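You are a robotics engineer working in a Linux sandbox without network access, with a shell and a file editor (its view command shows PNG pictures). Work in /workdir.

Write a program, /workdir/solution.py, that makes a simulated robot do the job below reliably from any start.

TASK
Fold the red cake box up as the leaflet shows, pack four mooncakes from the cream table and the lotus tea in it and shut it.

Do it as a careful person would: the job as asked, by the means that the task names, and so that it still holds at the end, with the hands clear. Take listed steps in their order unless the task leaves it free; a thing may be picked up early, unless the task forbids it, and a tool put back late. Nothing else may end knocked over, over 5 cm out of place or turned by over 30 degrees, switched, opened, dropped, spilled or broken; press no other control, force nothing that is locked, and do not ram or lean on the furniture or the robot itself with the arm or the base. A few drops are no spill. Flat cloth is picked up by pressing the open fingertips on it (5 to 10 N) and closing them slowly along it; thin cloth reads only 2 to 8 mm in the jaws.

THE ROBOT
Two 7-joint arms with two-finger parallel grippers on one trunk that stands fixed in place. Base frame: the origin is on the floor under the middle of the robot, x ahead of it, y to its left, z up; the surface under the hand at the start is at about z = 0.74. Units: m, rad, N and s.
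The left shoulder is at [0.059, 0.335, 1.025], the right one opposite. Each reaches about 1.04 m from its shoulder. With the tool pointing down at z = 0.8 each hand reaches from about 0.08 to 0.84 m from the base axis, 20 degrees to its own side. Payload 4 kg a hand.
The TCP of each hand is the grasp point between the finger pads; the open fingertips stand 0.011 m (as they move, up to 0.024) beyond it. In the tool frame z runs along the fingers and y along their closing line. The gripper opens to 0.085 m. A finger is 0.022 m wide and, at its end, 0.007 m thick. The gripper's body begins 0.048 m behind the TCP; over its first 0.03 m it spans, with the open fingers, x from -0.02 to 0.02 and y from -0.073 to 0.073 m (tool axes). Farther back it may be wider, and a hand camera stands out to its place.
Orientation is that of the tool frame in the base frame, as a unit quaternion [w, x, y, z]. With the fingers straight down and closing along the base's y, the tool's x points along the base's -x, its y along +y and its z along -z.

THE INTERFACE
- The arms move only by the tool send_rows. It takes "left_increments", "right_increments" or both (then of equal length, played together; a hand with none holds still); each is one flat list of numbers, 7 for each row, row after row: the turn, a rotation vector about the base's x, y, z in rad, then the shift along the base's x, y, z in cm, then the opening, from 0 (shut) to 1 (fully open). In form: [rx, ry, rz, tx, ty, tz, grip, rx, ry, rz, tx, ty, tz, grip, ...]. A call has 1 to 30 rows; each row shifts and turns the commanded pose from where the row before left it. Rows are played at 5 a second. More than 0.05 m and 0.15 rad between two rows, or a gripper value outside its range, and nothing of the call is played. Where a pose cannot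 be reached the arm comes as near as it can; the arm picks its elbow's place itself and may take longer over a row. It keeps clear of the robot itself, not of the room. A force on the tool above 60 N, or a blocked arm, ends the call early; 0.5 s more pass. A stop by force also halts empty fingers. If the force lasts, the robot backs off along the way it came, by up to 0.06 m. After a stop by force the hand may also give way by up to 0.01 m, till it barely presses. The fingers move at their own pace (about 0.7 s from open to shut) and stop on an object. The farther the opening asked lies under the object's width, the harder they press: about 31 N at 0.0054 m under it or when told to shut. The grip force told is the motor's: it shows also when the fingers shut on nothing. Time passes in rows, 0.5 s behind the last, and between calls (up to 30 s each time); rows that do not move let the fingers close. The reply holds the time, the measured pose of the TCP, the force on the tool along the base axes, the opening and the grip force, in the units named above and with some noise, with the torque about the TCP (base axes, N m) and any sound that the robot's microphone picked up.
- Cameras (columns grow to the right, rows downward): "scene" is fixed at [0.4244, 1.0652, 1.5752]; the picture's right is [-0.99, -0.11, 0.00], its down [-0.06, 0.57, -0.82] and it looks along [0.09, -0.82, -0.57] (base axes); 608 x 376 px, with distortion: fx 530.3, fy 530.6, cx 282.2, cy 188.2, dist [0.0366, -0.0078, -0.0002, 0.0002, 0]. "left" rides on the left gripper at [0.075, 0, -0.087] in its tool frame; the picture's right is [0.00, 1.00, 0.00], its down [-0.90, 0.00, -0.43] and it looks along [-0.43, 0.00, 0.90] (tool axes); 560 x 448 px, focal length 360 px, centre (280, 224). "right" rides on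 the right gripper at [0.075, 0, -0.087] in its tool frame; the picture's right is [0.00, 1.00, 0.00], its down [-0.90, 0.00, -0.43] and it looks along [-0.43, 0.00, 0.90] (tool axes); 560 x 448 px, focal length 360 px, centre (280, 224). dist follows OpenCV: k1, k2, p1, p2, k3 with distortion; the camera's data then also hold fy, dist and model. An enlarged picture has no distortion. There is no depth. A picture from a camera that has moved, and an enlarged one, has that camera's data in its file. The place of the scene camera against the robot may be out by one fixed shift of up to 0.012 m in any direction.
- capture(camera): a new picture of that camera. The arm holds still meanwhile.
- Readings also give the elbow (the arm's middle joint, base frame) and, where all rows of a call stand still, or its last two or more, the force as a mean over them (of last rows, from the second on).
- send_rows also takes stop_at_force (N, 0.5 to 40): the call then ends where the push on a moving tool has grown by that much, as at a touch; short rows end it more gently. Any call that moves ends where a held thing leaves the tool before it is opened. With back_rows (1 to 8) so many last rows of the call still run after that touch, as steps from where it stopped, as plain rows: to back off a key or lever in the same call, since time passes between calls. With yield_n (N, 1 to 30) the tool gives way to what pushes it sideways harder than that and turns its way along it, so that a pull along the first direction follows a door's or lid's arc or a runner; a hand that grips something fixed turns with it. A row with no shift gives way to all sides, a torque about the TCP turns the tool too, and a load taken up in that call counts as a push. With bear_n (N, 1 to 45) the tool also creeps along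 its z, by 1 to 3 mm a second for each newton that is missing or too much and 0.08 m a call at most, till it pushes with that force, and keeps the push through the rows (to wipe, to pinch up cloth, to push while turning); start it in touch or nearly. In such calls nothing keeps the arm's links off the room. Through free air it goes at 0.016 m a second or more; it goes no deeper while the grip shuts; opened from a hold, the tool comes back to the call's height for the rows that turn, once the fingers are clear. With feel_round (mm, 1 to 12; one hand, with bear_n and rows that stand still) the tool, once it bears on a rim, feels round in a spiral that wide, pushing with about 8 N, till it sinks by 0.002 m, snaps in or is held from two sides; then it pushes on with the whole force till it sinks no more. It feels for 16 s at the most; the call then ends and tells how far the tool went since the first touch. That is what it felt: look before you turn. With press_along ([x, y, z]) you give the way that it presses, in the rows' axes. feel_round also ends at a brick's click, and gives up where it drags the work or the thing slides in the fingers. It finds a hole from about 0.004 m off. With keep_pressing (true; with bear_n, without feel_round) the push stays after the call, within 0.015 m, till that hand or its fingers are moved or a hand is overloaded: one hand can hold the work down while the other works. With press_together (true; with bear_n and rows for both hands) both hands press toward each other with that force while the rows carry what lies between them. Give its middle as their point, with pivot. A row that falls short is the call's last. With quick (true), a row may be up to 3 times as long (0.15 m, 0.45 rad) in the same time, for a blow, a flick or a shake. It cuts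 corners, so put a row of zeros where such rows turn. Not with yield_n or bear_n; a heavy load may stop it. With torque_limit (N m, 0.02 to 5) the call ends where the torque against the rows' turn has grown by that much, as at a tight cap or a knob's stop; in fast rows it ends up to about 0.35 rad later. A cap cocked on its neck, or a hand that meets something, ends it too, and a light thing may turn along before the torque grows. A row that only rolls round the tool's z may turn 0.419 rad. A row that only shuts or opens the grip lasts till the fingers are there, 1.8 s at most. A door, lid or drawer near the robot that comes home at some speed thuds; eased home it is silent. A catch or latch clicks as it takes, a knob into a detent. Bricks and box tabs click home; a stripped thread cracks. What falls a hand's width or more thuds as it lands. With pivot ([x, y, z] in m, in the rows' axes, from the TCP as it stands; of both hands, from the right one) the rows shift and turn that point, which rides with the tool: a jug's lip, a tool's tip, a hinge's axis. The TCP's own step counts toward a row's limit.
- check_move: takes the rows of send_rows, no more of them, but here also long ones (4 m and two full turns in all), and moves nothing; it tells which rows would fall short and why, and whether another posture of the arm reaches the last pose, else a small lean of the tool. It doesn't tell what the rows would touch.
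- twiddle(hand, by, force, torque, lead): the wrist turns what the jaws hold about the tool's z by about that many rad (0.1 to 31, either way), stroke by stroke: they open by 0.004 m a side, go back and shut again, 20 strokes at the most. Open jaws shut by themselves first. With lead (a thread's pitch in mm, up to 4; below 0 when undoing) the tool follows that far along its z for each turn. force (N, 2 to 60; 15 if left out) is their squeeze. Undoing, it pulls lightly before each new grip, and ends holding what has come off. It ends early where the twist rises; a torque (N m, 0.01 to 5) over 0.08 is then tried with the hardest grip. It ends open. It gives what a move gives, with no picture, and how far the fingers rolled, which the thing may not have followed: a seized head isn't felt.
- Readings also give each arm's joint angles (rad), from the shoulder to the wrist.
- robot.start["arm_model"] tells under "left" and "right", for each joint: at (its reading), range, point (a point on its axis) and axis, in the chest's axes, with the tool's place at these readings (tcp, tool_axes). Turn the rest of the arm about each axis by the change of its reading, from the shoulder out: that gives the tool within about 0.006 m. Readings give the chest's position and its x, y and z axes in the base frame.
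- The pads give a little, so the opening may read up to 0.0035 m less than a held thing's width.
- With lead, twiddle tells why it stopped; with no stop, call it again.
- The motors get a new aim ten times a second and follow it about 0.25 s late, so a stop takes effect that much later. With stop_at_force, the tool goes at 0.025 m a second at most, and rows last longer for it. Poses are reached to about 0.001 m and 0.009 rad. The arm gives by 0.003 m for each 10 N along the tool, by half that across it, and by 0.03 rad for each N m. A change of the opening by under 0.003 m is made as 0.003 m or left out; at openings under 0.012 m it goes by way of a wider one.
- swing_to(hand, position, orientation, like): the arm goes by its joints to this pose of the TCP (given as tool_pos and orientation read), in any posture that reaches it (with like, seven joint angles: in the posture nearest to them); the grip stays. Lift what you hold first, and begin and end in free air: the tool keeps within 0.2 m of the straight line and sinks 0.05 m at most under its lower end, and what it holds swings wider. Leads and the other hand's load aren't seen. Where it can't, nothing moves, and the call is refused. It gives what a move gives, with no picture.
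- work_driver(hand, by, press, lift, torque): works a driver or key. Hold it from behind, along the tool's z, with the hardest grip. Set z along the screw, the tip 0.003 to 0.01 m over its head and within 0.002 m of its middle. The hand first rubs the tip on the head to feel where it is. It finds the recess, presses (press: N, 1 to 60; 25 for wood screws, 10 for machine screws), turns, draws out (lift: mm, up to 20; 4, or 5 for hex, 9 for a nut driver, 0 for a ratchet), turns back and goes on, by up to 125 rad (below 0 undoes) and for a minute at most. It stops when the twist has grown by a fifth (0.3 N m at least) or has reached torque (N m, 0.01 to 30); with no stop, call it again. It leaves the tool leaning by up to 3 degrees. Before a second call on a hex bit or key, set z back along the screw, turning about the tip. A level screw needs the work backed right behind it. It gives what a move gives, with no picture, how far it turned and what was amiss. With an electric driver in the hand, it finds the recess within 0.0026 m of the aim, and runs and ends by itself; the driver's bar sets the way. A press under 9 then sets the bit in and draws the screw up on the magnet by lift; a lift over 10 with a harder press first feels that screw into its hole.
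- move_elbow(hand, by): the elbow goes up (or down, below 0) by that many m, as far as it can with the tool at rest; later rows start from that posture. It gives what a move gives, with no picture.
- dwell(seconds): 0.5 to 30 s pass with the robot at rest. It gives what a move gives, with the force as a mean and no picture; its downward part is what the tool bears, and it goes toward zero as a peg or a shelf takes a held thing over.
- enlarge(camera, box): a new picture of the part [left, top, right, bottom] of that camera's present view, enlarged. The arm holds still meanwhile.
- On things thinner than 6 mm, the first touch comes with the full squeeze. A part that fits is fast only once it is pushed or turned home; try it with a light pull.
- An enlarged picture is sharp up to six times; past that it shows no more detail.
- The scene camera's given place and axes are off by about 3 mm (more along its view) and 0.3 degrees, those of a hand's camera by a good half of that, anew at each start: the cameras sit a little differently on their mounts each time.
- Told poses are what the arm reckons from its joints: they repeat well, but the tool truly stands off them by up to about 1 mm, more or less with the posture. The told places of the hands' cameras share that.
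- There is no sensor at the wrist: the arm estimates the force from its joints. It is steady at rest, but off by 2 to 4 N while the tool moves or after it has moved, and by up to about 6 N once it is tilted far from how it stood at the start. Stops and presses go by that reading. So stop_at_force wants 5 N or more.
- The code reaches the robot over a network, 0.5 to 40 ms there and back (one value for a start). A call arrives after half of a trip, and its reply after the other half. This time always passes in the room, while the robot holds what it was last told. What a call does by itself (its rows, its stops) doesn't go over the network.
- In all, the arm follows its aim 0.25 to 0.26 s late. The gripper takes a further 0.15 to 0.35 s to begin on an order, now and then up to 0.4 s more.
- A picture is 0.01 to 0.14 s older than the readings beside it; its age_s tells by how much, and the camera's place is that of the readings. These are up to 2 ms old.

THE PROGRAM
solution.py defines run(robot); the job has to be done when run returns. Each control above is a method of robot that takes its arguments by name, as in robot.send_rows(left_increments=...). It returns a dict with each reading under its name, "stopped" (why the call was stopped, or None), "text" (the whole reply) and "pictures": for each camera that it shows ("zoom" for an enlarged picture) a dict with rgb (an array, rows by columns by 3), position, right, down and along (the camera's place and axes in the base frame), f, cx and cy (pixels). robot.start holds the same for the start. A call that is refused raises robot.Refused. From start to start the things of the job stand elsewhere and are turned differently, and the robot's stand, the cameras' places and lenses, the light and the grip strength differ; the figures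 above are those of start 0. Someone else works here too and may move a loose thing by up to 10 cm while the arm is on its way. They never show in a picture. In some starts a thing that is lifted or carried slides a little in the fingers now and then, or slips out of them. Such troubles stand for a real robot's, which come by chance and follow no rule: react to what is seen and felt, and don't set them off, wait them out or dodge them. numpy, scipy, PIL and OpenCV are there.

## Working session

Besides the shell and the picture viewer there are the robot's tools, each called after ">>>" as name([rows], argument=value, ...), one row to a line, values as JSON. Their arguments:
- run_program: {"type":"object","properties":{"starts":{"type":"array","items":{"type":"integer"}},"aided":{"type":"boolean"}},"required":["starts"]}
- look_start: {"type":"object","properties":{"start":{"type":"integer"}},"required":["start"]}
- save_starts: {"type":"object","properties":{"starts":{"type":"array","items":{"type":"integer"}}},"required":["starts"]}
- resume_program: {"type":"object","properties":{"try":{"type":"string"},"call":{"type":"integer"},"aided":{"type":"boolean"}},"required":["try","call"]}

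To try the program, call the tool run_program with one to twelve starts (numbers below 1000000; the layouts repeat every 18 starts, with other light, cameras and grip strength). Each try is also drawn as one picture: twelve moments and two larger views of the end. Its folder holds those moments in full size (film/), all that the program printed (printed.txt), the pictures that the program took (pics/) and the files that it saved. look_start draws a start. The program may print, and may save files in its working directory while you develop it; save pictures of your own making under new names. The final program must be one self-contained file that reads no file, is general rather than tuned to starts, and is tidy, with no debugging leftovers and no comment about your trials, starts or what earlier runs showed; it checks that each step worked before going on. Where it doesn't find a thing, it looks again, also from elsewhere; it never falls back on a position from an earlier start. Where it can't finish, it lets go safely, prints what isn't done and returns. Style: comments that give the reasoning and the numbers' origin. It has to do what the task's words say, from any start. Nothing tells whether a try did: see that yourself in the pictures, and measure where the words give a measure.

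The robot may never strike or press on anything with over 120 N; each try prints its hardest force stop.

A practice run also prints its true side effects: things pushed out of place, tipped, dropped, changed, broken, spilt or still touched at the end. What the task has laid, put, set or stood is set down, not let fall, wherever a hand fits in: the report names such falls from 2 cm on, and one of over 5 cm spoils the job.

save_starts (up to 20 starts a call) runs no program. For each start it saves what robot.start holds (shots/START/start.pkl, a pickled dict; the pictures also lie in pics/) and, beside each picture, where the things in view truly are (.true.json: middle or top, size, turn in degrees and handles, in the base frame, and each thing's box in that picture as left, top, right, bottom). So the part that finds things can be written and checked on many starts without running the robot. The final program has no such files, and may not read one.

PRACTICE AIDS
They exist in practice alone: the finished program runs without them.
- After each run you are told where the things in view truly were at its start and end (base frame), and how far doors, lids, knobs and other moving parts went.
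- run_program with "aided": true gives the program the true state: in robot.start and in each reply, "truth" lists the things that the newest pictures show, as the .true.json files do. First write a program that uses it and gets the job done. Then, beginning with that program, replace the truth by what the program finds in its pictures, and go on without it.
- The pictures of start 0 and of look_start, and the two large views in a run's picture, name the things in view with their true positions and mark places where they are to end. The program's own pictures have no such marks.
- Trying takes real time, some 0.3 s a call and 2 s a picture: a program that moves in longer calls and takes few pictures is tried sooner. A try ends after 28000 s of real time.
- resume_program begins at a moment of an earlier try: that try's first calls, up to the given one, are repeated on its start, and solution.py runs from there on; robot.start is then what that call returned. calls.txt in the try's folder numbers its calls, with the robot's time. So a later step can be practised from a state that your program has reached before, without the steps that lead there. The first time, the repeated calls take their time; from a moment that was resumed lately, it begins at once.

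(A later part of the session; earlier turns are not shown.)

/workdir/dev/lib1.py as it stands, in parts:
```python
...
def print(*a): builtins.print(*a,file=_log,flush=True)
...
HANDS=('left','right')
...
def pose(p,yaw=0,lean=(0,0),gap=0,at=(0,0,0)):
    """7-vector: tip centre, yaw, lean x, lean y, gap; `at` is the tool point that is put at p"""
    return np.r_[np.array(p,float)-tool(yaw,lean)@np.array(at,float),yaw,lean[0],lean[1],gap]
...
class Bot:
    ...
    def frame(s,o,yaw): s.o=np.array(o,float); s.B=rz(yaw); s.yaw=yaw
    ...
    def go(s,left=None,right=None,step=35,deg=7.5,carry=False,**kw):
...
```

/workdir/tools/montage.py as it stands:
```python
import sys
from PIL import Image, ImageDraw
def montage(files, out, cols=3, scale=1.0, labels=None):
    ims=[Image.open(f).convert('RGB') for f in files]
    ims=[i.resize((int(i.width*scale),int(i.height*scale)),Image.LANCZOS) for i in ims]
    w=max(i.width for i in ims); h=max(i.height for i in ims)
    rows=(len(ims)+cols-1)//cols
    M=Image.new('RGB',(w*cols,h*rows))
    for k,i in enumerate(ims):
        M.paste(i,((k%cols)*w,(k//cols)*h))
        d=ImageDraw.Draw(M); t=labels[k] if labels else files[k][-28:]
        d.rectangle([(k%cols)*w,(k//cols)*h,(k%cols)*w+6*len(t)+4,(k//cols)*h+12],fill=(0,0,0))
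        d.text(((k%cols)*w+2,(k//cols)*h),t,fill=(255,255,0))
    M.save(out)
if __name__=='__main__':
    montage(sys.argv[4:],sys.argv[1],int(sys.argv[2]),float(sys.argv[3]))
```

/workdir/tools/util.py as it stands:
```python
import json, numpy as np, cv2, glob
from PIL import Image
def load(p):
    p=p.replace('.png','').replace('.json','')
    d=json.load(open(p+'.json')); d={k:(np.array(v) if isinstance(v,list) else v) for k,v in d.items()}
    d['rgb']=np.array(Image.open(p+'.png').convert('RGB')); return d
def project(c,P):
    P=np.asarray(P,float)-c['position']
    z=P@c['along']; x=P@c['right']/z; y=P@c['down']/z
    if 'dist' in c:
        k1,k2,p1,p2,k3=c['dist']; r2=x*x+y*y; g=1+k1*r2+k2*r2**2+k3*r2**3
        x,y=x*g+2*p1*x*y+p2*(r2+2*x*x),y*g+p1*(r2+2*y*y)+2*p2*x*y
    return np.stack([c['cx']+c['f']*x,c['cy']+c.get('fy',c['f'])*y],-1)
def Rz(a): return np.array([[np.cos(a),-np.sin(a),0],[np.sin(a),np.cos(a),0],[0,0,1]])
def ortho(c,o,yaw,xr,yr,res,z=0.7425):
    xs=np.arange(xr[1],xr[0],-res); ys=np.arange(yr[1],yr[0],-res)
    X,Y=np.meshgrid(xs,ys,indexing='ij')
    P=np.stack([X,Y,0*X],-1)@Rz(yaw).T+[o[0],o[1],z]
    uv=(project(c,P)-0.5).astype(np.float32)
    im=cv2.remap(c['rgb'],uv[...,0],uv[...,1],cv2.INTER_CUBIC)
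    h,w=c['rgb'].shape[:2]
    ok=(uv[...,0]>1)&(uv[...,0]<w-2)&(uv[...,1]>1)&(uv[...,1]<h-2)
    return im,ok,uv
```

```bash
cd /workdir && for r in 028 031 032 033 036 037; do echo $r $(ls runs/${r}_start11/pics | grep -E '(left|right).png' | sed 's/.png//' | tr '\n' ' ' | cut -c1-420); done; python3 tools/montage.py view/a.png 3 0.9 runs/042_start11/pics/{405_right,448_right,449_left}.png runs/037_start11/pics/{355_left,356_right}.png runs/042_start11/pics/497_right.png
```

```text
028 000_left 000_right 021_left 037_left 049_left 051_left 053_left 055_left 058_left 061_left 066_left 068_left 070_left 073_left 076_left 079_left 084_left 088_left 095_left 105_right 113_left 115_left 121_left 125_left 128_left 131_left 134_left 137_left 140_left 143_left 146_left 149_left 152_left 155_left 159_left 162_left 163_right
031 127_left 131_left 134_left 138_left 143_left 147_left 151_left 154_left 157_left 160_left 163_left 166_left 169_left 172_left 175_left 178_left 181_left 182_right
032 186_left 191_left 194_left 197_left 200_left 203_left 205_left 210_right 215_right 218_right 223_right 233_right 237_right 240_right 243_right 246_right 249_right 252_right 262_right 266_right 269_right 272_right 275_right 278_right 281_right 285_left 286_right
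033 000_left 000_right 020_left 042_left 061_right 076_right 098_right
036 292_left 301_right 308_right 311_right 314_right 318_right 322_left 323_right 330_right 335_left 336_right 339_left 340_right
037 326_right 328_left 335_right 340_left 341_right 344_left 345_right 350_left 351_right 355_left 356_right 362_left 363_right
```

View /workdir/view/a.png

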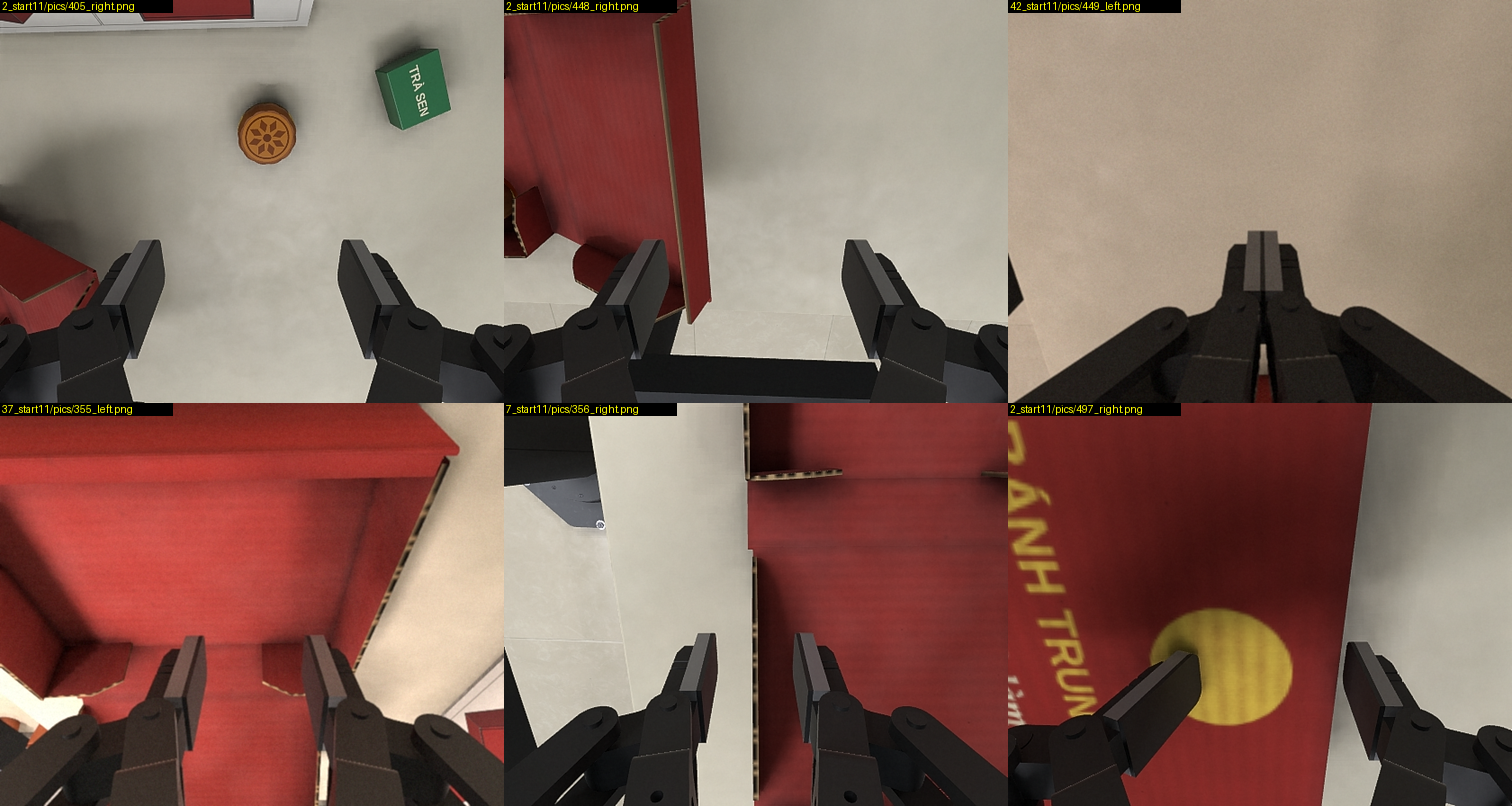

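```bash
cd /workdir && cat tools/tops.py; ls view | tr '\n' ' '; cat dev/kin.py | head -40; python3 - <<'E'
import pickle,numpy as np
np.set_printoptions(precision=3,suppress=True,linewidth=200)
for i in range(18):
    s=pickle.load(open(f'/workdir/shots/{i}/start.pkl','rb'))
    print(i,np.array(s['chest position']),np.array(s['chest axes'])[0],np.array(s['left_tool_pos']),np.array(s['right_tool_pos']),s['pictures']['scene']['position'],s['pictures']['left']['f'],s['pictures']['right']['f'])
print(s['arm_model']['left'])
E
```

```text
import sys; sys.path.insert(0,'tools')
from util import *
tiles=[]
for k in range(18):
    acc=None
    for cam in ('scene','left','right'):
        c=load(f'shots/{k}/pics/000_{cam}')
        im,ok,uv=ortho(c,(0,0),0,(0.2,1.1),(-0.6,0.6),0.004,0.74)
        im=im*ok[...,None]
        if acc is None: acc=im.copy()
        else:
            good=ok&(im.max(-1)>70); acc[good]=im[good]
    acc=np.ascontiguousarray(acc)
    for x in np.arange(.3,1.01,.1): 
        r=int((1.1-x)/.004); cv2.line(acc,(0,r),(300,r),(0,0,255) if abs(x-.5)<.01 else (0,160,255),1) if abs(x-.5)<.01 else cv2.line(acc,(140,r),(160,r),(0,0,255),1)
    cv2.putText(acc,str(k),(3,15),0,.5,(255,255,0),2)
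    tiles.append(acc)
Image.fromarray(np.vstack([np.hstack(tiles[i:i+5]+[tiles[0]*0]*(5-len(tiles[i:i+5]))) for i in range(0,18,5)])).save('view/a.png')
a.png b.png class Arm:
    def __init__(s,start,h):
        m=start['arm_model'][h]; s.q0=np.array(m['at']); s.lim=np.array(m['range']); A=np.array(start['chest axes']).T
        c=np.array(start['chest position'])
        s.pt=(np.array(m['point'])@A.T+c)*1000; s.ax=np.array(m['axis'])@A.T; s.ax/=np.linalg.norm(s.ax,axis=1)[:,None]
        s.p=(A@np.array(m['tcp'])+c)*1000; s.R=A@np.array(m['tool_axes']).T
    def fk(s,q):
        R=np.eye(3); t=np.zeros(3); P=[]; W=[]
        Rs=Rot.from_rotvec(s.ax*(q-s.q0)[:,None]).as_matrix()
        for i in range(7):
            P.append(R@s.pt[i]+t); W.append(R@s.ax[i])
            t=t+R@(s.pt[i]-Rs[i]@s.pt[i]); R=R@Rs[i]
        return R@s.p+t,R@s.R,np.array(P),np.array(W)
    def ik(s,p,R,q,n=60,margin=.05):
        q=np.array(q,float)
        for _ in range(n):
            p1,R1,P,W=s.fk(q)
            e=np.r_[(p-p1)/300,Rot.from_matrix(R@R1.T).as_rotvec()]
            if np.linalg.norm(e)<1e-3: return q
            J=np.r_[np.cross(W,p1-P).T/300,W.T]
            free=np.ones(7)
            for _ in range(2):
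                Jf=J*free; d=Jf.T@np.linalg.solve(Jf@Jf.T+2e-3*np.eye(6),e)
                hit=((q<=s.lim[:,0]+margin)&(d<0))|((q>=s.lim[:,1]-margin)&(d>0))
                if not hit.any(): break
                free[hit]=0
            q=np.clip(q+d*min(1,.4/np.abs(d).max()),s.lim[:,0]+margin,s.lim[:,1]-margin)
        return None
0 [-0.     0.     1.025] [1. 0. 0.] [0.503 0.207 1.02 ] [ 0.526 -0.268  0.994] [0.424 1.065 1.575] 360.4 360.4
1 [-0.    -0.     1.025] [1. 0. 0.] [0.509 0.192 1.036] [ 0.492 -0.232  1.017] [ 0.482 -0.745  1.404] 360.4 360.4
2 [-0.     0.     1.025] [ 1. -0.  0.] [0.442 0.128 1.053] [ 0.488 -0.241  1.044] [0.257 0.7   1.472] 360.4 360.4
3 [-0.    -0.     1.025] [ 1. -0.  0.] [0.499 0.215 1.029] [ 0.497 -0.221  1.016] [ 0.383 -0.868  1.262] 360.4 360.4
4 [-0.    -0.     1.025] [ 1. -0.  0.] [0.496 0.222 1.   ] [ 0.414 -0.644  0.984] [ 0.471 -0.716  1.702] 360.4 360.4
5 [-0.    -0.     1.025] [1. 0. 0.] [0.513 0.179 0.972] [ 0.515 -0.268  0.989] [0.273 0.997 1.597] 360.4 360.4
6 [0.    0.    1.025] [1. 0. 0.] [0.527 0.278 0.988] [ 0.525 -0.279  0.986] [-0.09   0.749  2.276] 360.4 360.4
7 [-0.    -0.     1.025] [ 1. -0.  0.] [0.482 0.25  1.024] [ 0.502 -0.209  1.057] [0.196 0.991 1.57 ] 360.4 360.4
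8 [ 0.    -0.     1.025] [1. 0. 0.] [0.481 0.253 0.996] [ 0.512 -0.181  0.994] [ 0.266 -0.924  1.693] 360.4 360.4
9 [ 0.    -0.     1.025] [ 1. -0.  0.] [0.497 0.22  0.983] [ 0.505 -0.202  0.994] [0.402 0.185 1.796] 360.4 360.4
10 [0.    0.    1.025] [ 1. -0.  0.] [0.505 0.199 1.053] [ 0.416 -0.197  1.077] [ 0.48  -0.686  1.546] 360.4 360.4
11 [-0.    -0.     1.025] [ 1. -0.  0.] [0.531 0.112 0.986] [ 0.463 -0.285  1.077] [ 0.428 -0.732  1.535] 360.4 360.4
12 [ 0.    -0.     1.025] [ 1. -0.  0.] [0.49  0.234 0.992] [ 0.499 -0.215  1.062] [ 0.238 -1.167  2.118] 360.4 360.4
13 [ 0.    -0.     1.025] [1. 0. 0.] [0.55  0.301 0.976] [ 0.431 -0.161  1.068] [ 0.146 -0.689  1.14 ] 360.4 360.4
14 [ 0.    -0.     1.025] [ 1. -0.  0.] [0.523 0.368 1.049] [ 0.518 -0.163  0.975] [0.323 0.074 1.805] 360.4 360.4
15 [-0.     0.     1.025] [ 1. -0.  0.] [0.439 0.137 1.056] [ 0.482 -0.251  1.064] [ 0.309 -0.728  1.505] 360.4 360.4
16 [0.    0.    1.025] [ 1. -0.  0.] [0.525 0.139 0.981] [ 0.548 -0.305  0.992] [ 0.596 -0.711  1.503] 360.4 360.4
17 [ 0.    -0.     1.025] [ 1. -0.  0.] [0.501 0.21  1.041] [ 0.499 -0.215  1.05 ] [0.49  0.594 1.607] 360.4 360.4
{'at': [-0.13299, 0.43284, -0.61331, 1.40604, 0.24836, 1.38038, 2.65849], 'range': [[-3.05433, 3.05433], [-2.19911, 2.19911], [-3.05433, 3.05433], [0.03491, 2.53073], [-3.05433, 3.05433], [-2.04204, 2.04204], [-3.05433, 3.05433]], 'point': [[0.06, 0.33, -0.1284], [0.0593, 0.3353, 0.0], [0.1459, 0.3534, 0.191], [0.2308, 0.3595, 0.3835], [0.4094, 0.2587, 0.3455], [0.5014, 0.2102, 0.3254], [0.5013, 0.21, 0.158]], 'axis': [[0.0, 0.0, -1.0], [-0.1326, 0.9912, 0.0], [0.4158, 0.0556, 0.9077], [0.4093, 0.8799, -0.2414], [0.8693, -0.4564, -0.1896], [0.4648, 0.8854, -0.0002], [-0.0003, 0.0, -1.0]], 'slides': [False, False, False, False, False, False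, False], 'tcp': [0.5012, 0.21, 0.0159], 'tool_axes': [[-1.0, 0.0003, 0.0003], [0.0003, 1.0, 0.0], [-0.0003, 0.0, -1.0]]}
```

```bash
cd /workdir && cat > dev/survey.py <<'E'
import json
def run(robot):
    b=Bot(robot); b.frame([0,0,740],0)
    T={t['name']:t for t in robot.start['truth']}
    def snap(*hs):
        for h in hs: b.r.capture(camera=h)
    b.go(left=[pose([420,250,380],0,gap=85)],right=[pose([420,-250,380],0,gap=85)]); snap(*HANDS)
    b.go(left=[pose([620,230,380],0,(-20,0),gap=85)],right=[pose([620,-230,380],0,(-20,0),gap=85)]); snap(*HANDS)
    c=np.array(T['red cake box']['centre'])*1000
    b.go(left=[pose([500,c[1]+130,260],0,gap=85)],right=[pose([500,c[1]-230,260],0,gap=85)]); snap(*HANDS)
    b.go(left=[pose([500,c[1]+130,260],180,gap=85)],right=[pose([500,c[1]-230,260],-180,gap=85)]); snap(*HANDS)
E
cat dev/lib1.py dev/survey.py > solution.py
```

```text
(no output)
```

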